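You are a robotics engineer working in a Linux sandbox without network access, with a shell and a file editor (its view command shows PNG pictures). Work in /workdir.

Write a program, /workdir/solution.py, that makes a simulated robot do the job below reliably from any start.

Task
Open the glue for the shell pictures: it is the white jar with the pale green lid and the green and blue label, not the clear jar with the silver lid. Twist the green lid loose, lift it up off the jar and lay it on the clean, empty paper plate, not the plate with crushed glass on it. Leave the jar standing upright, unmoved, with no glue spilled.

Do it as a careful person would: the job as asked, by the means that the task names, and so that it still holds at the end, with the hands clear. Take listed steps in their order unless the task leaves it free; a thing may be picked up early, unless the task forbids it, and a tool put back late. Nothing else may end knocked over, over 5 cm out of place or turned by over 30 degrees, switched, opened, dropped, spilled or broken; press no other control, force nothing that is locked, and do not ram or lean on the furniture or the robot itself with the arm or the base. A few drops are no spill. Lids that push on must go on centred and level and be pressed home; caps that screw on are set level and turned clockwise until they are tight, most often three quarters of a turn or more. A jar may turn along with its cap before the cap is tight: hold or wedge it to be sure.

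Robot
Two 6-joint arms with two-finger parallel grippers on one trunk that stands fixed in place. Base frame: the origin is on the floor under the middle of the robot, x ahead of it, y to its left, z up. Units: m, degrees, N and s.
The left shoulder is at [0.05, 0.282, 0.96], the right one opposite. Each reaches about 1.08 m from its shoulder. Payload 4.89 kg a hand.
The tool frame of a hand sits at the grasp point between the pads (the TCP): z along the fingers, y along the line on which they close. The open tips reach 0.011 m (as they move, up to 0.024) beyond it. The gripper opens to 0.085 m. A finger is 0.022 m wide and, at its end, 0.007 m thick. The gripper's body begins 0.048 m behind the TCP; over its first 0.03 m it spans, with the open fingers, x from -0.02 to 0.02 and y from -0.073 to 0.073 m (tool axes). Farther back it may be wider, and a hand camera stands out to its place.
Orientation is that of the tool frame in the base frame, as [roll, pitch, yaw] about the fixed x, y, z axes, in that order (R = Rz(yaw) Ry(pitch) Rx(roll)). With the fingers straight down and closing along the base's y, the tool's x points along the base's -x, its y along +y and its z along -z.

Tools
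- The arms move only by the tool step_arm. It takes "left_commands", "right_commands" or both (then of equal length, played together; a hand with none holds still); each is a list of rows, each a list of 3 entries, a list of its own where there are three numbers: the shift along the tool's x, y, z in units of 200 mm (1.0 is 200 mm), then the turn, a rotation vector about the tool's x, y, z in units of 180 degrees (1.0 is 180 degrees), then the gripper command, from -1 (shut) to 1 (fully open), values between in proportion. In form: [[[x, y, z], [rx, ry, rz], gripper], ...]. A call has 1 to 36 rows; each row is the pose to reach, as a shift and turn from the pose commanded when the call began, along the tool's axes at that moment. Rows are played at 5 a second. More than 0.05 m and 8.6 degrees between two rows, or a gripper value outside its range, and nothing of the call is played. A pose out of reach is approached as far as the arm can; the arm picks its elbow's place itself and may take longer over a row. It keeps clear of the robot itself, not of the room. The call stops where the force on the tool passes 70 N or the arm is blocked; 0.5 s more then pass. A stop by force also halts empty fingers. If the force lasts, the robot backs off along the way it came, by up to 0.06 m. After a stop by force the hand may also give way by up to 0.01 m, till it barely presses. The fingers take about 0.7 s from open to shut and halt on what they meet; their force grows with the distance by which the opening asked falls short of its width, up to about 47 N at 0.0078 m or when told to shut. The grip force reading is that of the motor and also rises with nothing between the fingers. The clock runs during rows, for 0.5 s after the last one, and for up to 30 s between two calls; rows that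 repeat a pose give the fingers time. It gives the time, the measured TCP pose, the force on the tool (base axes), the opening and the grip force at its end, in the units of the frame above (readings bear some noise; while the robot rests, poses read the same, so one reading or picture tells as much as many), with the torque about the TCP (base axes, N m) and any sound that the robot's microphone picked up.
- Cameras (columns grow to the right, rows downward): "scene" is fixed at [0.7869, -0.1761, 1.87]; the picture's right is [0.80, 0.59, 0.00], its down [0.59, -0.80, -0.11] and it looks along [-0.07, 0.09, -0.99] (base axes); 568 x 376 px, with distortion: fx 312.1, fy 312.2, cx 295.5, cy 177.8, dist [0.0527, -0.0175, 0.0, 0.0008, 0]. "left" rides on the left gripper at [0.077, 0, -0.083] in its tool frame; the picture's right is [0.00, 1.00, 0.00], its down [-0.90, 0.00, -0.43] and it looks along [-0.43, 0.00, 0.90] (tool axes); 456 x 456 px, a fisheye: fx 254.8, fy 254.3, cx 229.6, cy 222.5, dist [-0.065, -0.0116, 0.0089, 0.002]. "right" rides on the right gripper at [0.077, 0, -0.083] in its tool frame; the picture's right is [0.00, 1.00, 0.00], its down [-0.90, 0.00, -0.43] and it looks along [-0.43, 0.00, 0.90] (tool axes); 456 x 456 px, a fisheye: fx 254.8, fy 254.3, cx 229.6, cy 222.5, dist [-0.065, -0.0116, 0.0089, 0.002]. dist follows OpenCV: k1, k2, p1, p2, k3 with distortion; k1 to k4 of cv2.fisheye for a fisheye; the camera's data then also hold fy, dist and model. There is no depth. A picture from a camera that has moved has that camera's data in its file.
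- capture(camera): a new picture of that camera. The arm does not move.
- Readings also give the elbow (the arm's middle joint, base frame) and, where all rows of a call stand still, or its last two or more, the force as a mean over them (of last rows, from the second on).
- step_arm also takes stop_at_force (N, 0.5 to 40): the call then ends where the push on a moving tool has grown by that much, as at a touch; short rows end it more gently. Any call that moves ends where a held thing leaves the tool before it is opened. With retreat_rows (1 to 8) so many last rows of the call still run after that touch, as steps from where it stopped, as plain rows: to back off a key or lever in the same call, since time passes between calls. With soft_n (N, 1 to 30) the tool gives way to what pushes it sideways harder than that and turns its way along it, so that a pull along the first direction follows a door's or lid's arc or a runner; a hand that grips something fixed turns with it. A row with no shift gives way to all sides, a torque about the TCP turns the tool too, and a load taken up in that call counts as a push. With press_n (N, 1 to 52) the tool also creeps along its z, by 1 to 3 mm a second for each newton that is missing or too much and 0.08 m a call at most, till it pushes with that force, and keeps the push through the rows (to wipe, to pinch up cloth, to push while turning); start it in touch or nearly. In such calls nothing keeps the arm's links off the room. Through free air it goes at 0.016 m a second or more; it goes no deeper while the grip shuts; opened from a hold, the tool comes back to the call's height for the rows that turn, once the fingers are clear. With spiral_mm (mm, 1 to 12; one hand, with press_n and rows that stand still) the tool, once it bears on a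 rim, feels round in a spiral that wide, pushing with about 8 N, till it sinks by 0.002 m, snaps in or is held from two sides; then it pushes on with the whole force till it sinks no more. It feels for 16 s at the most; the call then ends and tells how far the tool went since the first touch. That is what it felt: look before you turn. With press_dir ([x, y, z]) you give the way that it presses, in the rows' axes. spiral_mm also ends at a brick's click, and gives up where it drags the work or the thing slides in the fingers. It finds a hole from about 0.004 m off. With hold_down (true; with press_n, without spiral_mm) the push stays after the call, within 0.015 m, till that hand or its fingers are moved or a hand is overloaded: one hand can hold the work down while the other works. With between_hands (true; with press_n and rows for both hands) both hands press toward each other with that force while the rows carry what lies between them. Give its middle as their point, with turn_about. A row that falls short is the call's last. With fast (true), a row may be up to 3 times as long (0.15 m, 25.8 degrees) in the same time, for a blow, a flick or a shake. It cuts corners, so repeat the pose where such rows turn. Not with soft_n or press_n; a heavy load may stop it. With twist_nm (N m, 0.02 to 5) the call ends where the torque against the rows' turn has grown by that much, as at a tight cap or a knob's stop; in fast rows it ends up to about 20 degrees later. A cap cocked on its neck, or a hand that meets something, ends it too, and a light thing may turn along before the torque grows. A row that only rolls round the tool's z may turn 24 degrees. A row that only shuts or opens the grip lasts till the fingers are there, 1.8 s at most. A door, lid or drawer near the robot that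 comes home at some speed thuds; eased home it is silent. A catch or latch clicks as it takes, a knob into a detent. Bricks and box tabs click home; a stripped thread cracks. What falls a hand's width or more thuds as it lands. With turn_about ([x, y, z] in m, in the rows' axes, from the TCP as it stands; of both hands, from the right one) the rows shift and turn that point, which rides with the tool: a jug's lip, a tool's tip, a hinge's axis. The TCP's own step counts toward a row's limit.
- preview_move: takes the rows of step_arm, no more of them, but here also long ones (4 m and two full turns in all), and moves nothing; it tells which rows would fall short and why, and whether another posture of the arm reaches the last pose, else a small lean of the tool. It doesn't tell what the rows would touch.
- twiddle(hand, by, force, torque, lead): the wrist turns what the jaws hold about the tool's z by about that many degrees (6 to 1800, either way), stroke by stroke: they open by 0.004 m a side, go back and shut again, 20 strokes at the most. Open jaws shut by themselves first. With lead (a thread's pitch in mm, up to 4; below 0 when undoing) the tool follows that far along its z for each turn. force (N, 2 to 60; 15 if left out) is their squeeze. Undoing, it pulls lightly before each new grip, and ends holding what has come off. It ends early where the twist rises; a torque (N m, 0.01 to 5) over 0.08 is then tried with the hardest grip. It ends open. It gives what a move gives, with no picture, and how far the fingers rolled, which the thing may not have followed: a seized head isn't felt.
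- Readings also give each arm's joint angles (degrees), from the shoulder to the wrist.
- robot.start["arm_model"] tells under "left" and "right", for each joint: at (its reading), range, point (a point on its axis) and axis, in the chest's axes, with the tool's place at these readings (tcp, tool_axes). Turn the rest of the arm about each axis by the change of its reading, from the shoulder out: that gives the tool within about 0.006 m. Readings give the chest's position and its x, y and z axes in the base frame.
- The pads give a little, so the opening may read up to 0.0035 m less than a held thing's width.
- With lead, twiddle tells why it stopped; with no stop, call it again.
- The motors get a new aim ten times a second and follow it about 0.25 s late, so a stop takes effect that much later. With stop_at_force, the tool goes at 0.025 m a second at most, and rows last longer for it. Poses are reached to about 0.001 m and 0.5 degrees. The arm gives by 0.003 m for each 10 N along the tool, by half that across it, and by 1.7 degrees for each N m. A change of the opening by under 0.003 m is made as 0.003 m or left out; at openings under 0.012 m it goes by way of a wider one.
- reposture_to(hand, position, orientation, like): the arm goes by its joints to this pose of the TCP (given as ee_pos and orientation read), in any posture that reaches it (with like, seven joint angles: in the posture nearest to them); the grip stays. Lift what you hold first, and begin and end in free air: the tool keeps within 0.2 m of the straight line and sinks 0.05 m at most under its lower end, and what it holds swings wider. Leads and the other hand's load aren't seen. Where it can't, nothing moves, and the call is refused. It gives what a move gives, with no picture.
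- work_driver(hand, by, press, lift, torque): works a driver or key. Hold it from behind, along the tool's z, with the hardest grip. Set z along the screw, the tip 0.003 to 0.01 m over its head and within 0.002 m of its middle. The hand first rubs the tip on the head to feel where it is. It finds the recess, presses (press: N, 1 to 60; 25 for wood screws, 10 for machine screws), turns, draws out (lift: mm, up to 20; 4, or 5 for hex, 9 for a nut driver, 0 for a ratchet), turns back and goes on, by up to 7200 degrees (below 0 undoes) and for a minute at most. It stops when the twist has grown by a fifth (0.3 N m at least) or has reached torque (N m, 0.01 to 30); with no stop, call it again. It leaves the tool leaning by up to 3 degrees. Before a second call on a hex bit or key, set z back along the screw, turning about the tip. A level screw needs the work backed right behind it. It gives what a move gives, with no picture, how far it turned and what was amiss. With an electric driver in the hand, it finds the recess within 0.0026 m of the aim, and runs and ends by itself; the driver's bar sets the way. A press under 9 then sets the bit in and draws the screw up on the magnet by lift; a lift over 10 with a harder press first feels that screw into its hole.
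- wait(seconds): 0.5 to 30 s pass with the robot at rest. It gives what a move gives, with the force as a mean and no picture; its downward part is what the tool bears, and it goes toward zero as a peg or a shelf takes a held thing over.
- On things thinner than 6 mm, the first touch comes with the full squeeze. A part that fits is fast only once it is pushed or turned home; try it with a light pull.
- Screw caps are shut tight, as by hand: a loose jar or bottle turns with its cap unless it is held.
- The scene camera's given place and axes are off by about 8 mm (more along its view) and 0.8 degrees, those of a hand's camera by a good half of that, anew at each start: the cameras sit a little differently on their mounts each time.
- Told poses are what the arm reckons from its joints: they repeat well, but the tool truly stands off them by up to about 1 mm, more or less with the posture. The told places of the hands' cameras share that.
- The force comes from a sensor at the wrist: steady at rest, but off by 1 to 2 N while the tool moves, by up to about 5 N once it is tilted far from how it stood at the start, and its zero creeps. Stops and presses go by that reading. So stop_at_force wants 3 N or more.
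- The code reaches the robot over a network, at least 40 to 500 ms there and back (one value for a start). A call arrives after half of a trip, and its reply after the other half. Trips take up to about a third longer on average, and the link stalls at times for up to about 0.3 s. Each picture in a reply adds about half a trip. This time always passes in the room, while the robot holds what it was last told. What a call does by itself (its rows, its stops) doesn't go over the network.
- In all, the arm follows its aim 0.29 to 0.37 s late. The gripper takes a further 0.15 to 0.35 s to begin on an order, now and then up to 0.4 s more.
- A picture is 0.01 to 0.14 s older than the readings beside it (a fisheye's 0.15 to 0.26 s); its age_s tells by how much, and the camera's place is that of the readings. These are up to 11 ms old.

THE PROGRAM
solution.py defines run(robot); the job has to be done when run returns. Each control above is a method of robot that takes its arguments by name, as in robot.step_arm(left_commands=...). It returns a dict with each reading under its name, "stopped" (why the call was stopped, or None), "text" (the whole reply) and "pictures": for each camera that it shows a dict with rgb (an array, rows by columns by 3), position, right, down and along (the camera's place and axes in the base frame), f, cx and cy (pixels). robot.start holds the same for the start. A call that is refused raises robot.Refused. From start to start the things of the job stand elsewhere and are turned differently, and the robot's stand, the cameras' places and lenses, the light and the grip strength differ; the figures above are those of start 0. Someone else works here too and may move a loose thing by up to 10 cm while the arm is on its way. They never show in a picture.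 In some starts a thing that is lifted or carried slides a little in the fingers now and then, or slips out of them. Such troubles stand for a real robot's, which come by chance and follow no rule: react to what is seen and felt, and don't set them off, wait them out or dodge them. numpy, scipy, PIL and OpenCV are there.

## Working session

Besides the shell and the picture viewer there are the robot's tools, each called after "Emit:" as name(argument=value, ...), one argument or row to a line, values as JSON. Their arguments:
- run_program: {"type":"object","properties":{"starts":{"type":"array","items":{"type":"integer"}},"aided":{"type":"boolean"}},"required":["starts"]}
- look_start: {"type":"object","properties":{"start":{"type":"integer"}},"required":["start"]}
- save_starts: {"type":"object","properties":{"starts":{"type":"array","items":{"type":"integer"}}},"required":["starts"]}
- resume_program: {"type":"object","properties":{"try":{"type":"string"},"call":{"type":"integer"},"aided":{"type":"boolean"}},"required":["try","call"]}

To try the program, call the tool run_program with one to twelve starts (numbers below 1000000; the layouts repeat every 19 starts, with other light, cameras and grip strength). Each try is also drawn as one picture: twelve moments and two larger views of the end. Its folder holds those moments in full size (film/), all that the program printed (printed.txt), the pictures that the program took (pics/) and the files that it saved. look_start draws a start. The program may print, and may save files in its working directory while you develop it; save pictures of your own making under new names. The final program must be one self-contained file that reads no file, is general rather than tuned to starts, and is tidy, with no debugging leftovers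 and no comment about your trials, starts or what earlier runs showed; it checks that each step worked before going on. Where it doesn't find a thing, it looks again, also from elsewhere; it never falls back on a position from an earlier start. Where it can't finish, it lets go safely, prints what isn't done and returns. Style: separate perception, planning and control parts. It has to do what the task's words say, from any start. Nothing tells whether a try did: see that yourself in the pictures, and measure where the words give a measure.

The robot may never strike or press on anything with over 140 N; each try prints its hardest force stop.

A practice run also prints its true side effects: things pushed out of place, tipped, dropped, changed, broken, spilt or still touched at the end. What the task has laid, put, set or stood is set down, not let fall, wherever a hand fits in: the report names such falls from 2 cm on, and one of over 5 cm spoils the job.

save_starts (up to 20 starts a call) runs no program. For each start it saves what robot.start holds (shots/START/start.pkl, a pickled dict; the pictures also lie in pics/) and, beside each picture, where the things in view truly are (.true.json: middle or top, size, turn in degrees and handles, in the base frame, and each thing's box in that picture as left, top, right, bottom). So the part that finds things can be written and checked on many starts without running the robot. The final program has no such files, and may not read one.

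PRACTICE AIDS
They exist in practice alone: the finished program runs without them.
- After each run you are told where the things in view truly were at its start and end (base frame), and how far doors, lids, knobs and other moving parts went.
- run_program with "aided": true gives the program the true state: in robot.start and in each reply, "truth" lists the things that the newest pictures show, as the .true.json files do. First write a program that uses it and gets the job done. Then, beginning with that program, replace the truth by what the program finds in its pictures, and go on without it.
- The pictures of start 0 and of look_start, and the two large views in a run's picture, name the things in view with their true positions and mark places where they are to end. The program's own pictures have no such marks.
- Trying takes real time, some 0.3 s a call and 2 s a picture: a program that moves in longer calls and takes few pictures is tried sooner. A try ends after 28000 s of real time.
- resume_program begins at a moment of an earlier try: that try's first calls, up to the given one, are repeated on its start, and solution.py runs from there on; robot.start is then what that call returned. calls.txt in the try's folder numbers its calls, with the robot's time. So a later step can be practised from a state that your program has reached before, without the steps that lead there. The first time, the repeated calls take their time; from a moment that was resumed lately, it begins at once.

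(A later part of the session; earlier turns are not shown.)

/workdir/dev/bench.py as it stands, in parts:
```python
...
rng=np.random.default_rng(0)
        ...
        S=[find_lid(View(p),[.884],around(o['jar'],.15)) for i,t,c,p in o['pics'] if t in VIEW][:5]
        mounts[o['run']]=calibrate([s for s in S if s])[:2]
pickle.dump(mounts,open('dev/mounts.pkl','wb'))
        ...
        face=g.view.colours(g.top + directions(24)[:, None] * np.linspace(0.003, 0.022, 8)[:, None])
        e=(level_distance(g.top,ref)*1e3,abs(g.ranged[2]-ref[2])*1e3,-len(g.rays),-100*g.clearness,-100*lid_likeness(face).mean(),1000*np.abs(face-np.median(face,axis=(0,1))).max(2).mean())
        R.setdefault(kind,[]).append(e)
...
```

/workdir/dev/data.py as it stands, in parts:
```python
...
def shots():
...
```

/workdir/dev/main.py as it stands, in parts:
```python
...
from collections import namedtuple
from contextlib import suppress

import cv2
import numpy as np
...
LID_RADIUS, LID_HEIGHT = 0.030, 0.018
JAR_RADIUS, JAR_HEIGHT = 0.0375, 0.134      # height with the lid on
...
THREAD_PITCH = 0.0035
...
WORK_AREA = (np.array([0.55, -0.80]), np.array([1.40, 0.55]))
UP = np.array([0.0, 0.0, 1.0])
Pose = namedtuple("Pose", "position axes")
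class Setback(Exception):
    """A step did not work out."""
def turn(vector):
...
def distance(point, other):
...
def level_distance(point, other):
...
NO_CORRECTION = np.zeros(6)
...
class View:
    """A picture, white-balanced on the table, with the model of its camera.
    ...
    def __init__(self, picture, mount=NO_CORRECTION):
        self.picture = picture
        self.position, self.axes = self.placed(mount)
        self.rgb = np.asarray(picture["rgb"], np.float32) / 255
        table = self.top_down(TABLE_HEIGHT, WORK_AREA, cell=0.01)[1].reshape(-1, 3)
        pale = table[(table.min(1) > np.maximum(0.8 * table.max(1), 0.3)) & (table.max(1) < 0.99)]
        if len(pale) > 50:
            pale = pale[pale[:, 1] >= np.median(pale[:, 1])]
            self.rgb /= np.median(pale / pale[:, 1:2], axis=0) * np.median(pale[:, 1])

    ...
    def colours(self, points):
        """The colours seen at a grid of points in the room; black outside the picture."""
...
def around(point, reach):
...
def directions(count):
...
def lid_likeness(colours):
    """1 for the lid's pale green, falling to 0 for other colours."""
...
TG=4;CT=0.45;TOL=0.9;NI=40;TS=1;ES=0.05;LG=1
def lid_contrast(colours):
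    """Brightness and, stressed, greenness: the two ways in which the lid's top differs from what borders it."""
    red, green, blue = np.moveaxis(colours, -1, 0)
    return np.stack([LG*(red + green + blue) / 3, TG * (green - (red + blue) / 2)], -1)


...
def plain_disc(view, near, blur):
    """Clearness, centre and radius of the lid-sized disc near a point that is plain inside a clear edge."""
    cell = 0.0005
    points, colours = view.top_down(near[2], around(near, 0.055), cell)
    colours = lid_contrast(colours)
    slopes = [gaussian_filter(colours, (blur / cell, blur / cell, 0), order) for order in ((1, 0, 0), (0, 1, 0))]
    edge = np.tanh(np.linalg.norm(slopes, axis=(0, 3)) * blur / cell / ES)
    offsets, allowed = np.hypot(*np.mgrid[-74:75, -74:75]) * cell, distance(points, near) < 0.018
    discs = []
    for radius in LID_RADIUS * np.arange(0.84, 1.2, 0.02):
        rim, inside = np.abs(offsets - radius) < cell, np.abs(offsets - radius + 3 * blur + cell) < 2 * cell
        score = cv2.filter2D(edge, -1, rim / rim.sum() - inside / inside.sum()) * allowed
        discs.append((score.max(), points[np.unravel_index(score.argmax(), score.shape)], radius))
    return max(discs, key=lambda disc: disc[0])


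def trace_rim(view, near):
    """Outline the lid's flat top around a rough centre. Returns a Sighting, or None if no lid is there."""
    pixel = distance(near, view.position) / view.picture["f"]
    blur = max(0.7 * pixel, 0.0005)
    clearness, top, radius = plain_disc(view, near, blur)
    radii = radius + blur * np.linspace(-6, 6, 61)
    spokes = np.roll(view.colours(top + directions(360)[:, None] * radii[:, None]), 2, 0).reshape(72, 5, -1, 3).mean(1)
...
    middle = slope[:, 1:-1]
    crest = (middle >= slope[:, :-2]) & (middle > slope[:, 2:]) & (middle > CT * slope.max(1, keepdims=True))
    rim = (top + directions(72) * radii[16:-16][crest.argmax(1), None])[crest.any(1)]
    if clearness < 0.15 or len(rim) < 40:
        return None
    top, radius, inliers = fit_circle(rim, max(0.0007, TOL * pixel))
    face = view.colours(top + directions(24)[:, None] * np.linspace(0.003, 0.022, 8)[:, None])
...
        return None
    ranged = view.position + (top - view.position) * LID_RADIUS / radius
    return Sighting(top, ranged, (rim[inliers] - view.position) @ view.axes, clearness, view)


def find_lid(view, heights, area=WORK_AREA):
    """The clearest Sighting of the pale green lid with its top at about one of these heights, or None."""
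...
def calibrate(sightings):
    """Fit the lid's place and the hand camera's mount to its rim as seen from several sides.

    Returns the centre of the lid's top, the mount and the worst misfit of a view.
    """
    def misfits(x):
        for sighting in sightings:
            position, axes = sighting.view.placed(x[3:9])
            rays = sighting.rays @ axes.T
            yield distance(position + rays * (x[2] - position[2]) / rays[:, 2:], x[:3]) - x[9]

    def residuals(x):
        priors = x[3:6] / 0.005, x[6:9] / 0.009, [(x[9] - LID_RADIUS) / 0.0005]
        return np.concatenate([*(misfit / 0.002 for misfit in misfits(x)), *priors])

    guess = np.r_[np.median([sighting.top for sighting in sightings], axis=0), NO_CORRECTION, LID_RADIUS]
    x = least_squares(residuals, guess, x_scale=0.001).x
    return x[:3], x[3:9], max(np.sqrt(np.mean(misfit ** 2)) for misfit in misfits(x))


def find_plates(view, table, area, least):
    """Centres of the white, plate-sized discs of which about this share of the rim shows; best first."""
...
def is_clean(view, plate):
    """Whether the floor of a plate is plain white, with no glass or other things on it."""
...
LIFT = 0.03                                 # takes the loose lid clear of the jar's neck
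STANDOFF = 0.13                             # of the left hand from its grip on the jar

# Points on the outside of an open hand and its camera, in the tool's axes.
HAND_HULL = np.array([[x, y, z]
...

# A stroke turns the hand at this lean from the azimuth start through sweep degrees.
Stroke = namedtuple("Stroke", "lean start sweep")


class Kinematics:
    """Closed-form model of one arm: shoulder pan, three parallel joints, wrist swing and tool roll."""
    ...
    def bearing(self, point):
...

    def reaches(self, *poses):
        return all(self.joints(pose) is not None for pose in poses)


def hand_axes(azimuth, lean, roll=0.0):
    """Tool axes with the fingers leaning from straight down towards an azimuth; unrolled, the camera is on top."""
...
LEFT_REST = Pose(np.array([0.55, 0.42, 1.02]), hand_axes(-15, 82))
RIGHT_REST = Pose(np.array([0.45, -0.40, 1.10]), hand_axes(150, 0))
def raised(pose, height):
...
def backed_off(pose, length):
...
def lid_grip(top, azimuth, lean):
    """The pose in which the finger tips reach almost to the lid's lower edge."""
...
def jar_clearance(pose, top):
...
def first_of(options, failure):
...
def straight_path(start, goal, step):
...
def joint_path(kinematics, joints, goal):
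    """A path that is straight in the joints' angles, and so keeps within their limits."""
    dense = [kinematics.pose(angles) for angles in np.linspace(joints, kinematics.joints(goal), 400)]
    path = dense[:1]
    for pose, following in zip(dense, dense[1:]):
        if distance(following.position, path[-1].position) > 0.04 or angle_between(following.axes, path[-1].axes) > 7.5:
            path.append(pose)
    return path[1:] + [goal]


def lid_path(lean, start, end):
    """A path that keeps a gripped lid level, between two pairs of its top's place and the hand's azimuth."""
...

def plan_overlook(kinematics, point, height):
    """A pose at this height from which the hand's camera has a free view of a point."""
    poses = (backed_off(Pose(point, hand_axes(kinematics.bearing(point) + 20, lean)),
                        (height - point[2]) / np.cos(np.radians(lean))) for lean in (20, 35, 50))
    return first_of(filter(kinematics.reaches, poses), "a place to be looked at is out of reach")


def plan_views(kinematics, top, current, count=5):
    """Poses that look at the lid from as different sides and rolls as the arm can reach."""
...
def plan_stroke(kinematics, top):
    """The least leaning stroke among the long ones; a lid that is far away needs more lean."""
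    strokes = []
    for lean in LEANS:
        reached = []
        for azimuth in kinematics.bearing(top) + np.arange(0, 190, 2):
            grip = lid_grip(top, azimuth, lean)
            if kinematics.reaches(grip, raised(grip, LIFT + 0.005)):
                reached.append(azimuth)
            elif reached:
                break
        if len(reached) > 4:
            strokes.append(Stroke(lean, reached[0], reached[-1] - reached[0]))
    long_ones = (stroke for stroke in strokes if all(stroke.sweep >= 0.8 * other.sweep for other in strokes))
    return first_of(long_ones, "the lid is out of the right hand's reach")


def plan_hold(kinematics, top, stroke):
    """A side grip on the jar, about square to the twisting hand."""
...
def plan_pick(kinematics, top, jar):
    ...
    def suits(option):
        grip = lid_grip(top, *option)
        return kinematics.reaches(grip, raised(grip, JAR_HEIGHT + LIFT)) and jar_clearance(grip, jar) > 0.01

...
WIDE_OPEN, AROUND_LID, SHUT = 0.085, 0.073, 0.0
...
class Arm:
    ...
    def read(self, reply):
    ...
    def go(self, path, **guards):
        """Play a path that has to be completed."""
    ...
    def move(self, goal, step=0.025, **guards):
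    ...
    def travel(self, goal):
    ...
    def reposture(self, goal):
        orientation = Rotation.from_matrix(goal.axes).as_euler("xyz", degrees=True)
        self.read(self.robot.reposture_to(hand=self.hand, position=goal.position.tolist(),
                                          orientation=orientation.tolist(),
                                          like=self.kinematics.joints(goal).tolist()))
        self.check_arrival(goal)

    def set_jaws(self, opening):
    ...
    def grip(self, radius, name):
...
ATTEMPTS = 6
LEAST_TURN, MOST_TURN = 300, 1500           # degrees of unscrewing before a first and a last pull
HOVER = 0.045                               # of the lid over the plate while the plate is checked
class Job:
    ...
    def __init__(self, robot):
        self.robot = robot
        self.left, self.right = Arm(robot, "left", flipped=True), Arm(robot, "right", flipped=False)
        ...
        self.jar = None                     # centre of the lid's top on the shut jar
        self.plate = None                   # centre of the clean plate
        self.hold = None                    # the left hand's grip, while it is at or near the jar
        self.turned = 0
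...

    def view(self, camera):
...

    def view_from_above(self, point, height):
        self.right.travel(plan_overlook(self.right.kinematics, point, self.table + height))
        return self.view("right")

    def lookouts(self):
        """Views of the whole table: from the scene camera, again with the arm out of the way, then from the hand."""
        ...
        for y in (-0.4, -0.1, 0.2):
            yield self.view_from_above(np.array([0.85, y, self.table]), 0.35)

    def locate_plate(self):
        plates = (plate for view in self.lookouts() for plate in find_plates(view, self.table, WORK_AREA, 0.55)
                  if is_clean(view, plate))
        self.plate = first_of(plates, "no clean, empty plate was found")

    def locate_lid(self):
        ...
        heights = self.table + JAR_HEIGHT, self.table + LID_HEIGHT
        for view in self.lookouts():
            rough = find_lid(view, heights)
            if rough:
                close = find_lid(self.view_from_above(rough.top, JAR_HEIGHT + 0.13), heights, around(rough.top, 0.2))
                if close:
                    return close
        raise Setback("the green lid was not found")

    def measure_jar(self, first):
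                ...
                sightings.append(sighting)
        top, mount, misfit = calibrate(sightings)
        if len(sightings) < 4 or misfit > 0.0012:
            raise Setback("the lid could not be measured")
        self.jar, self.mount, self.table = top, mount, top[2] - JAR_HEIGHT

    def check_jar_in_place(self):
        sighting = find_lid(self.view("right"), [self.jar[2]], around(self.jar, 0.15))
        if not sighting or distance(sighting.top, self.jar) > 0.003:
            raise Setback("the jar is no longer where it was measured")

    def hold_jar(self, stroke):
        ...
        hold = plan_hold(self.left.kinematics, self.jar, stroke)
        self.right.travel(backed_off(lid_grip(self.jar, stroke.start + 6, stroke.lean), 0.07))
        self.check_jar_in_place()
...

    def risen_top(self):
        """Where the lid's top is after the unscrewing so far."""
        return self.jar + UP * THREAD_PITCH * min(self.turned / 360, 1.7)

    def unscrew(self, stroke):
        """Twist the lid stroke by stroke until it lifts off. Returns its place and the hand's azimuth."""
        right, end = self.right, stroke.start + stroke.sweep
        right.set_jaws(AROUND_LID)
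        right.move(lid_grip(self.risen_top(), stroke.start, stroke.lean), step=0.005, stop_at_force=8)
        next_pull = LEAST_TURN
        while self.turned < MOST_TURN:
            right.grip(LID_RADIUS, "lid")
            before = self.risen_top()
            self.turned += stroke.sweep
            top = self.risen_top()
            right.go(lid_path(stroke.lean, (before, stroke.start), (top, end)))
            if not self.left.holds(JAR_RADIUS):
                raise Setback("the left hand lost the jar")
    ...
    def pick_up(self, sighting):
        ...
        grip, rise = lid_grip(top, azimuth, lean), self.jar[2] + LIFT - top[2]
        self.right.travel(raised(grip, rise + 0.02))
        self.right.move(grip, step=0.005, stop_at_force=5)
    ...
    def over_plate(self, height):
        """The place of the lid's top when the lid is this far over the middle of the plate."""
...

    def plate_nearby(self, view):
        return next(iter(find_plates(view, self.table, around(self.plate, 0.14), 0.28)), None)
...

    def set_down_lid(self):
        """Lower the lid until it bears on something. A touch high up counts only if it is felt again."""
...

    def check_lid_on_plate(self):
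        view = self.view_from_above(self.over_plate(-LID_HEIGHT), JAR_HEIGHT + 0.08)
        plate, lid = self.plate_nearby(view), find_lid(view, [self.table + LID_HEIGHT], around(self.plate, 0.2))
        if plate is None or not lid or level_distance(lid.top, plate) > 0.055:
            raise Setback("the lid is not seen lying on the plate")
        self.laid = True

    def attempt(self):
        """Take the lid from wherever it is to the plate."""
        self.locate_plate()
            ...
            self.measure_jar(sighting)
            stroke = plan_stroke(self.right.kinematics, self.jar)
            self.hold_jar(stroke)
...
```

```bash
cd /workdir && python - <<'E'
s=open('dev/main.py').read()
def rep(a,b,n=1):
    global s
    assert s.count(a)==n,(a,s.count(a))
    s=s.replace(a,b)
import re
s=re.sub(r'TG=4;[^\n]*\n','',s)
rep('''LG*(red + green + blue) / 3, TG * (''','''(red + green + blue) / 3, 4 * (''')
rep('''    colours = lid_contrast(colours)
    slopes = [gaussian_filter(colours, (blur / cell, blur / cell, 0), order) for order in ((1, 0, 0), (0, 1, 0))]''',
'''    contrast, width = lid_contrast(colours), blur / cell
    slopes = [gaussian_filter(contrast, (width, width, 0), order) for order in ((1, 0, 0), (0, 1, 0))]''')
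rep('* blur / cell / ES)','* width / 0.05)')
rep('''    slope = np.linalg.norm(gaussian_filter(lid_contrast(spokes), (TS, 5, 0), (0, 1, 0), mode=("wrap", "nearest", "nearest")), axis=2)[:, 15:-15]
''','''    slopes = gaussian_filter(lid_contrast(spokes), (1, 5, 0), (0, 1, 0), mode=("wrap", "nearest", "nearest"))
    slope = np.linalg.norm(slopes, axis=2)[:, 15:-15]
''')
rep('CT * slope','0.45 * slope');rep('TOL * pixel','0.9 * pixel')
rep('clearness < 0.15','clearness < 0.22')
rep('''    if inliers.sum() < NI or lid_likeness(face).mean() < 0.4:
''','''    mottling = np.abs(face - np.median(face, axis=(0, 1))).max(2).mean()
    if inliers.sum() < 40 or lid_likeness(face).mean() < 0.5 or mottling > 0.07:
''')
rep('''    Returns the centre of the lid's top, the mount and the worst misfit of a view.
    """
''','''    Sightings that do not agree with the others are left out. Returns the centre of the lid's top and the mount.
    """
''')
rep('''    guess = np.r_[np.median([sighting.top for sighting in sightings], axis=0), NO_CORRECTION, LID_RADIUS]
    x = least_squares(residuals, guess, x_scale=0.001).x
    return x[:3], x[3:9], max(np.sqrt(np.mean(misfit ** 2)) for misfit in misfits(x))
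''','''    while len(sightings) >= 4:
        guess = np.r_[np.median([sighting.top for sighting in sightings], axis=0), NO_CORRECTION, LID_RADIUS]
        fit = least_squares(residuals, guess, x_scale=0.001, loss="soft_l1", f_scale=0.4).x
        errors = [np.sqrt(np.mean(misfit ** 2)) for misfit in misfits(fit)]
        if max(errors) < 0.001:
            return fit[:3], fit[3:9]
        sightings = [sighting for sighting, error in zip(sightings, errors) if error < max(errors)]
    raise Setback("the lid could not be measured")
''')
# planning
rep('''# A stroke turns the hand at this lean from the azimuth start through sweep degrees.
Stroke = namedtuple("Stroke", "lean start sweep")''','''# A stroke turns the hand at this lean from the azimuth start through sweep degrees.
# The hand first comes down on the lid at the azimuth entry.
Stroke = namedtuple("Stroke", "lean start sweep entry")''')
rep('''STANDOFF = 0.13                             # of the left hand from its grip on the jar
''','''STANDOFF = 0.13                             # of the left hand from its grip on the jar
WATCH = 0.07                                # of the right hand from its grip on the lid
''')
rep('''    def reaches(self, *poses):
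''','''    def goal_joints(self, pose):
        joints = self.joints(pose)
        if joints is None:
            raise Setback("a goal is out of the arm's reach")
        return joints

    def reaches(self, *poses):
''')
rep('np.linspace(joints, kinematics.joints(goal), 400)','np.linspace(joints, kinematics.goal_joints(goal), 400)')
rep('like=self.kinematics.joints(goal)','like=self.kinematics.goal_joints(goal)')
rep('''        if len(reached) > 4:
            strokes.append(Stroke(lean, reached[0], reached[-1] - reached[0]))
''','''        entries = [azimuth for azimuth in reached
                   if kinematics.reaches(backed_off(lid_grip(top, azimuth, lean), WATCH))]
        if len(reached) > 4 and entries:
            strokes.append(Stroke(lean, reached[0], reached[-1] - reached[0], entries[0]))
''')
rep('''        return kinematics.reaches(grip, raised(grip, JAR_HEIGHT + LIFT)) and jar_clearance(grip, jar) > 0.01''',
'''        return kinematics.reaches(grip, raised(grip, jar[2] + LIFT - top[2])) and jar_clearance(grip, jar) > 0.01''')
# job
rep('''        self.plate = None                   # centre''','''        self.plate = None                   # centre''')
rep('''        plates = (plate for view in self.lookouts() for plate in find_plates(view, self.table, WORK_AREA, 0.55)
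                  if is_clean(view, plate))
        self.plate = first_of(plates, "no clean, empty plate was found")
''','''        """Find the clean plate. Once it is known, the lid may be lying on it."""
        plates = (plate for view in self.lookouts() for plate in find_plates(view, self.table, WORK_AREA, 0.55)
                  if is_clean(view, plate) or (self.plate is not None and level_distance(plate, self.plate) < 0.125))
        self.plate = first_of(plates, "no clean, empty plate was found")
''')
rep('''                close = find_lid(self.view_from_above(rough.top, JAR_HEIGHT + 0.13), heights, around(rough.top, 0.2))
''','''                near = np.r_[rough.ranged[:2], np.clip(rough.ranged[2], min(heights), max(heights))]
                close = find_lid(self.view_from_above(near, JAR_HEIGHT + 0.13), heights, around(near, 0.2))
''')
rep('''        top, mount, misfit = calibrate(sightings)
        if len(sightings) < 4 or misfit > 0.0012:
            raise Setback("the lid could not be measured")
        self.jar, self.mount, self.table = top, mount, top[2] - JAR_HEIGHT

    def check_jar_in_place(self):
        sighting = find_lid(self.view("right"), [self.jar[2]], around(self.jar, 0.15))
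        if not sighting or distance(sighting.top, self.jar) > 0.003:
''','''        top, self.mount = calibrate(sightings)
        self.jar = top - self.rise()
        self.table = self.jar[2] - JAR_HEIGHT

    def rise(self):
        """How far the unscrewing so far has raised the lid."""
        return UP * THREAD_PITCH * min(self.turned / 360, 1.7)

    def risen_top(self):
        return self.jar + self.rise()

    def check_jar_in_place(self):
        top = self.risen_top()
        sighting = find_lid(self.view("right"), [top[2]], around(top, 0.15))
        if not sighting or distance(sighting.top, top) > 0.003:
''')
rep('''    def risen_top(self):
        """Where the lid's top is after the unscrewing so far."""
        return self.jar + UP * THREAD_PITCH * min(self.turned / 360, 1.7)

''','')
rep('backed_off(lid_grip(self.jar, stroke.start + 6, stroke.lean), 0.07)','backed_off(lid_grip(self.risen_top(), stroke.entry, stroke.lean), WATCH)')
rep('plan_stroke(self.right.kinematics, self.jar)','plan_stroke(self.right.kinematics, self.risen_top())')
rep('''        right, end = self.right, stroke.start + stroke.sweep
        right.set_jaws(AROUND_LID)
        right.move(lid_grip(self.risen_top(), stroke.start, stroke.lean), step=0.005, stop_at_force=8)
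        next_pull = LEAST_TURN
        while self.turned < MOST_TURN:
            right.grip(LID_RADIUS, "lid")
            before = self.risen_top()
            self.turned += stroke.sweep
            top = self.risen_top()
            right.go(lid_path(stroke.lean, (before, stroke.start), (top, end)))
''','''        right, top, end = self.right, self.risen_top(), stroke.start + stroke.sweep
        right.set_jaws(AROUND_LID)
        right.move(lid_grip(top, stroke.entry, stroke.lean), step=0.005, stop_at_force=8)
        azimuth, next_pull = stroke.entry, LEAST_TURN
        while self.turned < MOST_TURN:
            if azimuth != stroke.start:
                right.go(lid_path(stroke.lean, (top, azimuth), (top, stroke.start)))
            right.grip(LID_RADIUS, "lid")
            self.turned += stroke.sweep
            right.go(lid_path(stroke.lean, (top, stroke.start), (self.risen_top(), end)))
            top, azimuth = self.risen_top(), end
''')
rep('''            right.set_jaws(AROUND_LID)
            right.go(lid_path(stroke.lean, (top, end), (top, stroke.start)))
''','''            right.set_jaws(AROUND_LID)
''')
rep('''        self.right.travel(raised(grip, rise + 0.02))''','''        self.right.travel(raised(grip, rise))''')
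open('dev/main.py','w').write(s)
s=open('dev/bench.py').read()
s=s.replace("calibrate([s for s in S if s])[:2]","calibrate([s for s in S if s])").replace("level_distance(g.top,ref)*1e3","level_distance(g.ranged if kind=='scene' else g.top,ref)*1e3")
open('dev/bench.py','w').write(s)
E
cat > dev/t17.py <<'E'
import sys,pickle,time,os;sys.path.insert(0,'dev')
from main import *
np.set_printoptions(precision=1,suppress=True,linewidth=160)
D=pickle.load(open('dev/bench.pkl','rb'))
on=int(sys.argv[1]);rng=np.random.default_rng(on)
def aug(p):
    if not on: return p
    im=p['rgb'].astype(np.float32);a=(rng.uniform(.3,1.0),rng.uniform(.75,1.05),rng.uniform(0,4),rng.uniform(0,2))
    im=cv2.GaussianBlur(im,(0,0),a[0])*a[1]*rng.uniform(.95,1.05,3)
    im+=rng.normal(0,a[2],im.shape[:2])[...,None]+rng.normal(0,a[3],im.shape)
    return dict(p,rgb=np.uint8(np.clip(im,0,255)))
E=[];E2=[];T=[]
for o in D:
    P=[p for i,t,c,p in o['pics'] if t in('first','view_from_above<locate_lid','view','measure_jar')][:6]
    first=find_lid(View(aug(P[0])),(.884,.768),around(o['jar'],.2))
    if not first: print(o['run'],'no first');continue
    S=[first]+[g for g in (find_lid(View(aug(p)),[first.ranged[2]],around(first.ranged,.15)) for p in P[1:]) if g]
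    t0=time.time()
    try: top,m=calibrate(S);E.append((top-o['jar'])*1e3)
    except Setback: print(o['run'],'fail',len(S))
    T.append(time.time()-t0)
    k=rng.integers(len(S));S[k]=S[k]._replace(rays=S[k].rays@turn(rng.normal(0,.015,3)))
    try: top,m=calibrate(S);E2.append((top-o['jar'])*1e3)
    except Setback: print(o['run'],'fail with outlier',len(S))
print(np.abs(E).max(0),np.std(E,0),np.mean(E,0),'with outlier',np.abs(E2).max(0),np.std(E2,0),max(T))
E
export OMP_NUM_THREADS=1; python dev/t17.py 0 > /tmp/a0 & python dev/t17.py 1 > /tmp/a1; wait; cat /tmp/a0 /tmp/a1; python dev/bench.py 0 > /tmp/a0 & python dev/bench.py 1 > /tmp/a1; wait; cat /tmp/a0 /tmp/a1 | cut -c1-400
```

```text
[1.2 1.4 1.4] [0.4 0.4 0.4] [ 0.2 -0.3 -0.3] with outlier [1.7 1.5 1.4] [0.4 0.4 0.5] 0.029987096786499023
[1.2 1.4 1.4] [0.4 0.4 0.5] [ 0.2 -0.3 -0.3] with outlier [1.3 1.5 1.4] [0.4 0.4 0.5] 0.031275033950805664
first 54 pct50/95/100 (xy,z,-n) [[0.4, 1.2, 1.3], [1.1, 4.3, 4.6], [-72.0, -60.1, -53.0], [-54.7, -46.1, -45.3], [-100.0, -99.9, -99.5], [11.6, 20.1, 20.9]]
view 205 pct50/95/100 (xy,z,-n) [[0.2, 0.5, 0.6], [1.0, 3.2, 3.9], [-69.0, -61.0, -56.0], [-50.0, -38.2, -33.7], [-100.0, -99.4, -96.8], [14.3, 41.8, 46.9]]
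watch 76 pct50/95/100 (xy,z,-n) [[0.3, 0.7, 0.7], [1.1, 3.3, 3.7], [-68.0, -61.5, -61.0], [-52.0, -41.3, -39.1], [-100.0, -99.9, -99.4], [22.3, 49.4, 52.4]]
scene 28 pct50/95/100 (xy,z,-n) [[13.1, 24.6, 27.0], [7.7, 48.8, 70.9], [-67.0, -61.5, -61.0], [-60.9, -52.3, -50.7], [-100.0, -100.0, -100.0], [8.1, 13.0, 13.2]]
end 25 pct50/95/100 (xy,z,-n) [[2.2, 4.4, 5.1], [1.9, 5.6, 5.7], [-72.0, -69.5, -69.0], [-52.4, -43.1, -42.4], [-100.0, -99.5, -99.2], [16.3, 20.7, 21.6]]
bad 0 [] 28
view 205 pct50/95/100 (xy,z,-n) [[0.2, 0.7, 0.8], [1.2, 3.6, 5.2], [-66.0, -52.0, -42.0], [-40.3, -26.3, -24.2], [-100.0, -94.5, -53.2], [18.3, 44.1, 51.1]]
watch 76 pct50/95/100 (xy,z,-n) [[0.3, 0.6, 0.7], [1.1, 3.3, 3.7], [-68.0, -59.0, -54.0], [-43.9, -29.6, -28.8], [-100.0, -97.6, -95.0], [24.4, 49.7, 52.7]]
first 53 pct50/95/100 (xy,z,-n) [[0.4, 1.2, 1.3], [1.4, 3.8, 4.7], [-69.0, -57.0, -51.0], [-43.1, -36.1, -34.1], [-100.0, -99.4, -97.5], [15.2, 25.3, 28.1]]
scene 28 pct50/95/100 (xy,z,-n) [[14.6, 24.3, 26.6], [7.3, 50.6, 72.5], [-65.0, -55.6, -54.0], [-49.8, -38.5, -37.6], [-100.0, -79.9, -77.7], [11.7, 17.9, 18.3]]
end 24 pct50/95/100 (xy,z,-n) [[2.3, 4.3, 5.0], [2.9, 9.2, 10.5], [-70.0, -53.5, -53.0], [-43.9, -31.5, -30.0], [-99.9, -90.8, -89.0], [18.5, 24.6, 25.4]]
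bad 2 [('004_start1', 3, 'first', 'MISS'), ('007_start47', 54, 'end', 'MISS')] 34
```

```bash
cd /workdir && cat > dev/t18.py <<'E'
import sys,pickle,time,os;sys.path.insert(0,'dev')
from main import *
np.set_printoptions(precision=2,suppress=True,linewidth=160)
D=pickle.load(open('dev/bench.pkl','rb'));mounts=pickle.load(open('dev/mounts.pkl','rb'))
for o in D:
    top,m=mounts[o['run']];row=[]
    for kinds in (('lookouts<locate_lid',),('first','view_from_above<locate_lid'),('view_from_above<check_lid_on_plate',)):
        for i,t,c,p in o['pics']:
            if t not in kinds: continue
            ref=o['plate']+UP*.019 if 'check_lid' in t else top
            v=View(p,m if c=='right' else NO_CORRECTION);g=find_lid(v,[ref[2]],around(ref,.1))
            pts=g.top + directions(24)[:, None] * np.linspace(0.003, 0.022, 8)[:, None]
            l=np.log(v.colours(pts)+.02).reshape(-1,3).mean(0)
            v.rgb=np.float32(p['rgb']);raw=v.colours(pts).reshape(-1,3).mean(0)
            row.append(f"{raw.round().astype(int)} t{l[1]-(l[0]+l[2])/2:.3f} h{(l[2]-l[0])/2:+.3f} sat{(p['rgb'].max(2)>=253).mean():.2f}");break
    print(o['run'][4:],' | '.join(row))
E
python dev/t18.py
```

```text
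start1 [209 218 188] t0.082 h-0.001 sat0.34
start3 [172 182 162] t0.089 h-0.002 sat0.00
start7 [165 178 156] t0.091 h-0.008 sat0.00
start13 [154 170 154] t0.093 h+0.002 sat0.00
start21 [164 184 167] t0.086 h+0.003 sat0.00
start23 [160 170 151] t0.092 h+0.001 sat0.00
start25 [135 149 140] t0.078 h+0.006 sat0.00
start27 [187 204 185] t0.090 h-0.000 sat0.03
start29 [153 168 154] t0.091 h+0.005 sat0.00
start31 [169 188 174] t0.091 h+0.001 sat0.00
start33 [161 182 164] t0.088 h+0.002 sat0.00
start35 [160 170 152] t0.087 h+0.003 sat0.00
start36 [160 171 151] t0.085 h+0.002 sat0.00
start38 [164 187 173] t0.092 h+0.003 sat0.06 | [159 174 159] t0.089 h+0.003 sat0.00 | [169 182 169] t0.077 h+0.003 sat0.00
start39 [173 185 162] t0.095 h-0.001 sat0.00 | [162 175 157] t0.087 h+0.002 sat0.00 | [176 188 170] t0.079 h-0.001 sat0.01
start41 [165 195 188] t0.084 h+0.007 sat0.00 | [142 150 136] t0.088 h+0.002 sat0.00 | [148 156 144] t0.078 h+0.005 sat0.00
start45 [141 157 140] t0.094 h-0.001 sat0.00 | [186 198 171] t0.088 h-0.000 sat0.07 | [163 173 151] t0.081 h+0.001 sat0.00
start40 [183 196 182] t0.074 h+0.008 sat0.00 | [189 206 193] t0.077 h+0.005 sat0.03 | [152 165 154] t0.075 h+0.006 sat0.00
start42 [147 160 142] t0.093 h+0.008 sat0.00 | [186 201 183] t0.085 h-0.000 sat0.00 | [165 178 162] t0.078 h+0.004 sat0.00
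start43 [174 185 168] t0.084 h+0.004 sat0.00 | [127 146 139] t0.087 h+0.007 sat0.00 | [130 148 141] t0.078 h+0.007 sat0.00
start44 [172 197 179] t0.088 h+0.006 sat0.00 | [161 171 149] t0.084 h-0.000 sat0.00 | [167 175 153] t0.076 h-0.002 sat0.00
start46 [164 185 167] t0.092 h+0.003 sat0.00 | [186 200 191] t0.085 h+0.004 sat0.05 | [171 181 174] t0.078 h+0.003 sat0.01
start47 [208 197 164] t0.088 h-0.012 sat0.23 | [172 168 143] t0.078 h-0.003 sat0.00 | [208 201 172] t0.072 h-0.005 sat0.11
start48 [150 169 150] t0.096 h+0.002 sat0.00 | [176 189 169] t0.087 h-0.002 sat0.00 | [157 167 150] t0.078 h+0.002 sat0.00
start49 [144 161 153] t0.085 h+0.003 sat0.00 | [158 171 161] t0.079 h+0.011 sat0.00 | [156 168 159] t0.076 h+0.008 sat0.00
start50 [150 167 157] t0.090 h+0.000 sat0.00 | [177 204 199] t0.083 h+0.008 sat0.03 | [150 171 169] t0.075 h+0.007 sat0.00
start51 [136 151 141] t0.094 h-0.003 sat0.00 | [151 163 150] t0.088 h+0.004 sat0.00 | [156 166 155] t0.077 h+0.004 sat0.00
start52 [160 174 155] t0.089 h+0.001 sat0.00 | [184 194 173] t0.079 h+0.002 sat0.00 | [193 202 182] t0.074 h+0.004 sat0.01
start53 [129 139 126] t0.089 h+0.004 sat0.00 | [226 245 227] t0.075 h+0.000 sat0.35 | [159 171 158] t0.073 h-0.002 sat0.00
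start1001 [187 205 187] t0.090 h-0.000 sat0.03 | [146 162 146] t0.091 h+0.000 sat0.00
start123456 [154 172 159] t0.093 h+0.002 sat0.00 | [180 203 187] t0.093 h+0.007 sat0.03
start2024 [189 203 183] t0.093 h+0.001 sat0.03 | [168 177 156] t0.087 h+0.001 sat0.00
start250003 [186 199 176] t0.095 h-0.007 sat0.05 | [204 215 194] t0.085 h+0.005 sat0.12 | [200 208 190] t0.078 h-0.001 sat0.24
start31337 [191 199 178] t0.071 h+0.003 sat0.00 | [172 179 157] t0.085 h-0.004 sat0.00 | [170 175 154] t0.075 h-0.000 sat0.00
start45678 [159 164 144] t0.087 h+0.003 sat0.00 | [189 205 189] t0.071 h+0.003 sat0.00 | [170 184 170] t0.075 h+0.004 sat0.00
start500009 [186 209 202] t0.080 h+0.008 sat0.28 | [183 203 194] t0.082 h+0.010 sat0.06 | [208 228 219] t0.068 h+0.013 sat0.31
start54 [142 158 146] t0.098 h+0.003 sat0.00 | [136 158 148] t0.088 h+0.007 sat0.00 | [166 189 182] t0.072 h+0.008 sat0.00
start55 [154 169 148] t0.091 h+0.000 sat0.00 | [178 210 194] t0.085 h-0.003 sat0.01 | [148 173 160] t0.077 h+0.002 sat0.00
start56 [230 249 225] t0.086 h+0.001 sat0.47 | [190 209 190] t0.088 h+0.004 sat0.01 | [165 179 166] t0.074 h+0.007 sat0.00
start777777 [164 181 160] t0.090 h+0.002 sat0.00 | [185 199 178] t0.088 h-0.002 sat0.00 | [180 191 173] t0.071 h+0.002 sat0.00
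start999998 [178 195 180] t0.090 h+0.001 sat0.01 | [192 208 194] t0.076 h+0.004 sat0.03 | [167 181 169] t0.074 h+0.004 sat0.00
```

```bash
cd /workdir && cat > dev/t19.py <<'E'
import sys,pickle,time,os;sys.path.insert(0,'dev')
from main import *
np.set_printoptions(precision=2,suppress=True,linewidth=160)
D=pickle.load(open('dev/bench.pkl','rb'));mounts=pickle.load(open('dev/mounts.pkl','rb'))
import collections
R=collections.defaultdict(list);tiles=[]
for o in D[int(sys.argv[1])::2]:
    top,m=mounts[o['run']];row=[]
    for kinds in (('lookouts<locate_lid',),('first','view_from_above<locate_lid'),('view_from_above<check_lid_on_plate',),('carry_to_plate',)):
        for i,t,c,p in o['pics']:
            if t not in kinds: continue
            ref=o['plate']+UP*.019 if 'plate' in t else top
            v=View(p,m if c=='right' else NO_CORRECTION);v.rgb=np.float32(p['rgb'])
            if 'carry' in t: lvl=np.median(v.colours(o['plate']+directions(24)[:, None]*np.linspace(.06,.09,4)[:,None])[...,1])*.78
            else:
                g=find_lid(View(p,m if c=='right' else NO_CORRECTION),[ref[2]],around(ref,.1))
                pts=g.top + directions(24)[:, None] * np.linspace(0.003, 0.022, 8)[:, None]
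                lvl=v.colours(pts)[...,1].mean()
            for target in (110,215,230,245):
                q=dict(p,rgb=np.uint8(np.clip(p['rgb']*(target/lvl),0,255)));w=View(q,m if c=='right' else NO_CORRECTION)
                if 'carry' not in t:
                    h=find_lid(w,[ref[2]],around(ref,.1));R[kinds[0][-10:],'lid',target].append(bool(h and distance(h.top,g.top)<.004))
                if 'plate' in t:
                    h=find_plates(w,.75,around(ref,.14),.28);R[kinds[0][-10:],'plate',target].append(bool(h and level_distance(h[0],ref)<.015))
                if c=='scene':
                    h=[x for x in find_plates(w,.75,WORK_AREA,.55) if is_clean(w,x)];R[kinds[0][-10:],'plate',target].append(bool(h and level_distance(h[0],o['plate'])<.035))
            break
for k in sorted(R): print(k,sum(R[k]),len(R[k]))
E
export OMP_NUM_THREADS=1; python dev/t19.py 0 > /tmp/a0 & python dev/t19.py 1 > /tmp/a1; wait; paste /tmp/a0 /tmp/a1
```

```text
('d_on_plate', 'lid', 110) 13 13	('d_on_plate', 'lid', 110) 12 12
('d_on_plate', 'lid', 215) 13 13	('d_on_plate', 'lid', 215) 12 12
('d_on_plate', 'lid', 230) 11 13	('d_on_plate', 'lid', 230) 12 12
('d_on_plate', 'lid', 245) 11 13	('d_on_plate', 'lid', 245) 12 12
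('d_on_plate', 'plate', 110) 13 13	('d_on_plate', 'plate', 110) 12 12
('d_on_plate', 'plate', 215) 13 13	('d_on_plate', 'plate', 215) 12 12
('d_on_plate', 'plate', 230) 13 13	('d_on_plate', 'plate', 230) 12 12
('d_on_plate', 'plate', 245) 13 13	('d_on_plate', 'plate', 245) 12 12
('first', 'lid', 110) 20 21	('first', 'lid', 110) 20 20
('first', 'lid', 215) 20 21	('first', 'lid', 215) 20 20
('first', 'lid', 230) 20 21	('first', 'lid', 230) 20 20
('first', 'lid', 245) 20 21	('first', 'lid', 245) 20 20
('locate_lid', 'lid', 110) 14 14	('locate_lid', 'lid', 110) 14 14
('locate_lid', 'lid', 215) 13 14	('locate_lid', 'lid', 215) 14 14
('locate_lid', 'lid', 230) 13 14	('locate_lid', 'lid', 230) 14 14
('locate_lid', 'lid', 245) 13 14	('locate_lid', 'lid', 245) 14 14
('locate_lid', 'plate', 110) 14 14	('locate_lid', 'plate', 110) 13 14
('locate_lid', 'plate', 215) 14 14	('locate_lid', 'plate', 215) 13 14
('locate_lid', 'plate', 230) 14 14	('locate_lid', 'plate', 230) 13 14
('locate_lid', 'plate', 245) 13 14	('locate_lid', 'plate', 245) 13 14
('y_to_plate', 'plate', 110) 13 13	('y_to_plate', 'plate', 110) 11 12
('y_to_plate', 'plate', 215) 8 13	('y_to_plate', 'plate', 215) 7 12
('y_to_plate', 'plate', 230) 3 13	('y_to_plate', 'plate', 230) 2 12
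('y_to_plate', 'plate', 245) 0 13	('y_to_plate', 'plate', 245) 0 12
```

```bash
cd /workdir && python - <<'E'
s=open('dev/main.py').read()
def rep(a,b,n=1):
    global s
    assert s.count(a)==n,(a,s.count(a))
    s=s.replace(a,b)
rep('(table.max(1) < 0.99)','(table.max(1) < 0.96)')
rep('''def plan_overlook(kinematics, point, height):
    """A pose at this height from which the hand's camera has a free view of a point."""
    poses = (backed_off(Pose(point, hand_axes(kinematics.bearing(point) + 20, lean)),
                        (height - point[2]) / np.cos(np.radians(lean))) for lean in (20, 35, 50))
    return first_of(filter(kinematics.reaches, poses), "a place to be looked at is out of reach")
''','''def plan_overlooks(kinematics, point, height):
    """Poses at this height from which the hand's camera has a free view of a point, the steepest first."""
    poses = (backed_off(Pose(point, hand_axes(kinematics.bearing(point) + 20, lean)),
                        (height - point[2]) / np.cos(np.radians(lean))) for lean in (20, 35, 50))
    return list(filter(kinematics.reaches, poses))
''')
rep('''    def view_from_above(self, point, height):
        self.right.travel(plan_overlook(self.right.kinematics, point, self.table + height))
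        return self.view("right")
''','''    def views_from_above(self, point, height):
        """Views of a point from the right hand, which goes on to the next place only when another is asked for."""
        for pose in plan_overlooks(self.right.kinematics, point, self.table + height):
            self.right.travel(pose)
            yield self.view("right")
''')
rep('''            yield self.view_from_above(np.array([0.85, y, self.table]), 0.35)
''','''            yield from islice(self.views_from_above(np.array([0.85, y, self.table]), 0.35), 1)
''')
rep('''from contextlib import suppress
''','''from contextlib import suppress
from itertools import islice
''')
rep('''        for view in self.lookouts():
            rough = find_lid(view, heights)
            if rough:
                near = np.r_[rough.ranged[:2], np.clip(rough.ranged[2], min(heights), max(heights))]
                close = find_lid(self.view_from_above(near, JAR_HEIGHT + 0.13), heights, around(near, 0.2))
                if close:
''','''        for rough in filter(None, (find_lid(view, heights) for view in self.lookouts())):
            near = np.r_[rough.ranged[:2], np.clip(rough.ranged[2], min(heights), max(heights))]
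            for view in self.views_from_above(near, JAR_HEIGHT + 0.13):
                close = find_lid(view, heights, around(near, 0.2))
                if close:
''')
a=s.index('    def plate_nearby');b=s.index('    def set_down_lid')
s=s[:a]+'''    def plates_nearby(self, view):
        return find_plates(view, self.table, around(self.plate, 0.14), 0.28)

    def plate_in_sight(self):
        """Where the plate is now, as the right hand's camera or else the scene camera sees it, or None."""
        return next((plate for camera in ("right", "scene") for plate in self.plates_nearby(self.view(camera))), None)

    def carry_to_plate(self, top, azimuth, lean):
        """Bring the lid over the middle of the plate, following the plate if it has been moved."""
        facing = self.right.kinematics.bearing(self.plate) + 20
        for _ in range(ATTEMPTS):
            high = np.r_[self.plate[:2], top[2]]
            self.right.go(lid_path(lean, (top, azimuth), (high, facing)))
            top, azimuth = high, facing
            self.right.move(lid_grip(self.over_plate(HOVER), facing, lean), step=0.02)
            seen = self.plate_in_sight()
            if seen is None or level_distance(seen, self.plate) > 0.04:
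                self.right.move(lid_grip(high, facing, lean), step=0.02)
                seen = self.plate_in_sight()
            if seen is None:
                raise Setback("the plate is no longer to be seen")
            shift, self.plate = level_distance(seen, self.plate), seen
            if shift <= 0.04:
                self.right.move(lid_grip(self.over_plate(HOVER), facing, lean), step=0.01)
                return
        raise Setback("the lid could not be brought over the plate")

'''+s[b:]
a=s.index('    def check_lid_on_plate');b=s.index('    def attempt')
s=s[:a]+'''    def check_lid_on_plate(self):
        for view in self.views_from_above(self.over_plate(-LID_HEIGHT), JAR_HEIGHT + 0.08):
            lid = find_lid(view, [self.table + LID_HEIGHT], around(self.plate, 0.2))
            if lid and any(level_distance(lid.top, plate) < 0.055 for plate in self.plates_nearby(view)):
                self.laid = True
                return
        raise Setback("the lid is not seen lying on the plate")

'''+s[b:]
open('dev/main.py','w').write(s)
E
sed -i 's/for target in (110,215,230,245)/for target in (215,245,260,275)/' dev/t19.py
export OMP_NUM_THREADS=1; python dev/t19.py 0 > /tmp/a0 & python dev/t19.py 1 > /tmp/a1; wait; paste /tmp/a0 /tmp/a1; python dev/t18.py | grep -E "start(1|47|53|56|500009) "
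```

```text
('d_on_plate', 'lid', 215) 13 13	('d_on_plate', 'lid', 215) 12 12
('d_on_plate', 'lid', 245) 12 13	('d_on_plate', 'lid', 245) 12 12
('d_on_plate', 'lid', 260) 12 13	('d_on_plate', 'lid', 260) 12 12
('d_on_plate', 'lid', 275) 0 13	('d_on_plate', 'lid', 275) 0 12
('d_on_plate', 'plate', 215) 13 13	('d_on_plate', 'plate', 215) 12 12
('d_on_plate', 'plate', 245) 13 13	('d_on_plate', 'plate', 245) 12 12
('d_on_plate', 'plate', 260) 13 13	('d_on_plate', 'plate', 260) 10 12
('d_on_plate', 'plate', 275) 9 13	('d_on_plate', 'plate', 275) 7 12
('first', 'lid', 215) 21 21	('first', 'lid', 215) 20 20
('first', 'lid', 245) 20 21	('first', 'lid', 245) 20 20
('first', 'lid', 260) 20 21	('first', 'lid', 260) 20 20
('first', 'lid', 275) 1 21	('first', 'lid', 275) 0 20
('locate_lid', 'lid', 215) 13 14	('locate_lid', 'lid', 215) 14 14
('locate_lid', 'lid', 245) 13 14	('locate_lid', 'lid', 245) 14 14
('locate_lid', 'lid', 260) 13 14	('locate_lid', 'lid', 260) 14 14
('locate_lid', 'lid', 275) 0 14	('locate_lid', 'lid', 275) 0 14
('locate_lid', 'plate', 215) 14 14	('locate_lid', 'plate', 215) 13 14
('locate_lid', 'plate', 245) 13 14	('locate_lid', 'plate', 245) 13 14
('locate_lid', 'plate', 260) 7 14	('locate_lid', 'plate', 260) 9 14
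('locate_lid', 'plate', 275) 4 14	('locate_lid', 'plate', 275) 4 14
('y_to_plate', 'plate', 215) 8 13	('y_to_plate', 'plate', 215) 6 12
('y_to_plate', 'plate', 245) 0 13	('y_to_plate', 'plate', 245) 0 12
('y_to_plate', 'plate', 260) 0 13	('y_to_plate', 'plate', 260) 0 12
('y_to_plate', 'plate', 275) 0 13	('y_to_plate', 'plate', 275) 0 12
start1 [209 218 188] t0.080 h+0.004 sat0.34
start47 [208 197 164] t0.085 h-0.016 sat0.23 | [172 168 143] t0.078 h-0.003 sat0.00 | [208 201 172] t0.071 h-0.001 sat0.11
start53 [129 139 126] t0.089 h+0.004 sat0.00 | [226 245 227] t0.075 h+0.001 sat0.35 | [159 171 158] t0.073 h-0.002 sat0.00
start500009 [186 209 202] t0.081 h+0.005 sat0.28 | [183 203 194] t0.082 h+0.009 sat0.06 | [208 228 219] t0.068 h+0.008 sat0.31
start56 [230 249 225] t0.086 h+0.001 sat0.47 | [190 209 190] t0.088 h+0.004 sat0.01 | [165 179 166] t0.074 h+0.007 sat0.00
```

```bash
cd /workdir && cat > dev/t20.py <<'E'
import sys,time;sys.path.insert(0,'dev')
from data import *
from main import *
np.set_printoptions(precision=2,suppress=True,linewidth=160)
S=list(shots());s,d,T=S[0]
k=Kinematics(d,'right',False);kl=Kinematics(d,'left',True)
def case(top,pl,q0):
    q=[q0];cl=[]
    def trav(g):
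        P=joint_path(k,q[0],g);q[0]=k.joints(g);cl.append(round(min(jar_clearance(p,top) for p in P)*1e3));return g
    O=plan_overlooks(k,top,top[2]+.13)
    if not O: return 'no-overlook'
    for o in O: trav(o)
    cur=trav(O[0])
    for v in plan_views(k,top,cur): trav(v)
    st=plan_stroke(k,top);h=plan_hold(kl,top,st)
    w=trav(backed_off(lid_grip(top,st.entry,st.lean),WATCH))
    lp=straight_path(LEFT_REST,raised(backed_off(h,STANDOFF),.13),.025)+straight_path(raised(backed_off(h,STANDOFF),.13),backed_off(h,STANDOFF),.02)
    hi=top+UP*(LIFT+.005);f=k.bearing(pl)+20
    cp=lid_path(st.lean,(hi,st.start+st.sweep),(np.r_[pl[:2],hi[2]],f))+[lid_grip(pl+UP*z,f,st.lean) for z in (.06,.01)]
    q[0]=k.joints(raised(cp[-1],.16))
    if q[0] is not None:
        for o in plan_overlooks(k,pl,.75+.214): trav(o)
        trav(RIGHT_REST)
    return f"{st.lean}/{st.sweep:.0f}/{st.entry-st.start:.0f} c{min(cl)}"+('' if kl.reaches(*lp) else ' L!')+('' if k.reaches(*cp) else ' C!%d'%[k.reaches(p) for p in cp].count(False))
if sys.argv[1]=='0':
  for s,d,T in S:
    top=np.r_[T['glue jar']['centre'][:2],.884];pl=np.r_[T['clean paper plate']['centre'][:2],.75]
    print(s,top[:2],pl[:2],[case(top+e,pl,np.array(d['right_joint angles'])) for e in np.array([[0,0,0],[.002,.002,.002],[-.002,-.002,-.002]])])
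else:
  for x in np.arange(.64,1.06,.05):
    row=[]
    for y in np.arange(-.28,.35,.07):
        try: row.append(case(np.array([x,y,.884]),np.array([min(x,.9),y-.36,.75]),np.array(d['right_joint angles'])))
        except Setback as e: row.append('x '+str(e)[:7]+str(e)[-18:-12])
    print(round(x,2),' | '.join(f'{r:17}' for r in row))
E
export OMP_NUM_THREADS=1; python dev/t20.py 0 > /tmp/a0 2>&1 & python dev/t20.py 1 > /tmp/a1 2>&1; wait; cat /tmp/a0 /tmp/a1
```

```text
0 [0.74 0.  ] [ 0.8 -0.4] ['0/186/0 c25', '0/186/0 c25', '0/186/0 c25']
1 [0.9  0.08] [ 0.84 -0.45] ['35/52/0 c12', '35/52/0 c12', '35/54/0 c11']
2 [ 0.88 -0.09] [ 0.79 -0.32] ['0/184/0 c27', '0/184/0 c20', '0/184/0 c27']
3 [0.94 0.15] [ 0.85 -0.38] ['55/28/0 c24', '55/26/0 c24', '55/30/0 c25']
4 [0.77 0.15] [ 0.82 -0.2 ] ['15/70/0 c20', '15/68/0 c20', '15/72/0 c21']
5 [ 0.85 -0.04] [ 0.85 -0.26] ['0/184/0 c27', '0/184/0 c27', '0/184/0 c27']
6 [ 0.94 -0.08] [ 0.86 -0.26] ['25/60/0 c12', '25/58/0 c11', '25/62/0 c12']
7 [ 0.74 -0.17] [ 0.81 -0.39] ['0/186/0 c23', '0/186/0 c23', '0/186/0 c23']
8 [0.8  0.23] [ 0.83 -0.36] ['35/46/0 c20', '35/44/0 c20', '35/48/0 c20']
9 [ 0.75 -0.06] [ 0.79 -0.27] ['0/186/0 c24', '0/186/0 c25', '0/186/0 c24']
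10 [0.72 0.13] [ 0.75 -0.4 ] ['0/184/0 c26', '0/184/0 c26', '0/186/0 c26']
11 [0.78 0.01] [ 0.8  -0.32] ['0/186/0 c25', '0/186/0 c26', '0/186/0 c25']
12 [0.79 0.08] [ 0.77 -0.32] ['0/184/0 c20', '0/184/0 c20', '0/184/0 c27']
13 [0.78 0.12] [ 0.79 -0.21] ['15/84/0 c21', '15/82/0 c21', '15/88/0 c20']
14 [0.87 0.08] [ 0.84 -0.32] ['25/54/0 c11', '25/52/0 c11', '25/56/0 c11']
15 [ 0.9  -0.08] [ 0.84 -0.27] ['15/74/0 c21', '15/72/0 c21', '15/76/0 c21']
16 [0.76 0.07] [ 0.84 -0.32] ['0/186/0 c26', '0/186/0 c26', '0/186/0 c26']
17 [ 0.93 -0.11] [ 0.84 -0.32] ['15/64/0 c20', '15/62/0 c20', '15/66/0 c20']
18 [0.77 0.09] [ 0.78 -0.25] ['0/184/0 c27', '0/184/0 c27', '0/184/0 c27']
0.64 0/188/0 c30       | 0/188/0 c30       | 0/188/0 c23       | 0/188/0 c23       | 0/186/0 c23       | 0/186/0 c24       | 0/186/0 c25       | 0/186/0 c26       | 15/74/0 c21      
0.69 0/188/0 c23       | 0/188/0 c23       | 0/188/0 c23       | 0/186/0 c23       | 0/186/0 c24       | 0/186/0 c25       | 0/186/0 c25       | 15/90/0 c20       | 25/60/0 c12      
0.74 0/188/0 c23       | 0/186/0 c23       | 0/186/0 c23       | 0/186/0 c24       | 0/186/0 c25       | 0/186/0 c25       | 0/184/0 c20       | 15/58/0 c13       | 35/52/0 c12      
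0.79 0/186/0 c23       | 0/186/0 c24       | 0/186/0 c24       | 0/186/0 c25       | 0/186/0 c25       | 0/184/0 c27       | 15/64/0 c20       | 35/58/0 c11       | 45/44/0 c19      
0.84 0/186/0 c25       | 0/186/0 c25       | 0/186/0 c25       | 0/186/0 c26       | 0/184/0 c20       | 15/64/0 c20       | 25/50/0 c11       | 35/40/0 c20       | 45/24/0 c28      
0.89 x the jar left    | 0/186/0 c26       | 0/184/0 c27       | 15/80/0 c21       | 15/56/0 c13       | 35/58/0 c11       | 45/48/0 c20       | 45/28/0 c29       | x the lidright   
0.94 x the jar left    | x the jar left    | 15/62/0 c20       | 25/58/0 c11       | 35/54/0 c12       | 45/46/0 c19       | 45/28/0 c29       | x the lidright    | x the lidright   
0.99 x the jar left    | x the jar left    | x the jar left    | 35/44/0 c20       | 45/40/0 c20       | 55/30/0 c25       | x the lidright    | x the lidright    | x the lidright   
1.04 x the jar left    | x the jar left    | x the jar left    | x the jar left    | x the jar left    | x the lidright    | x the lidright    | x the lidright    | no-overlook      
```

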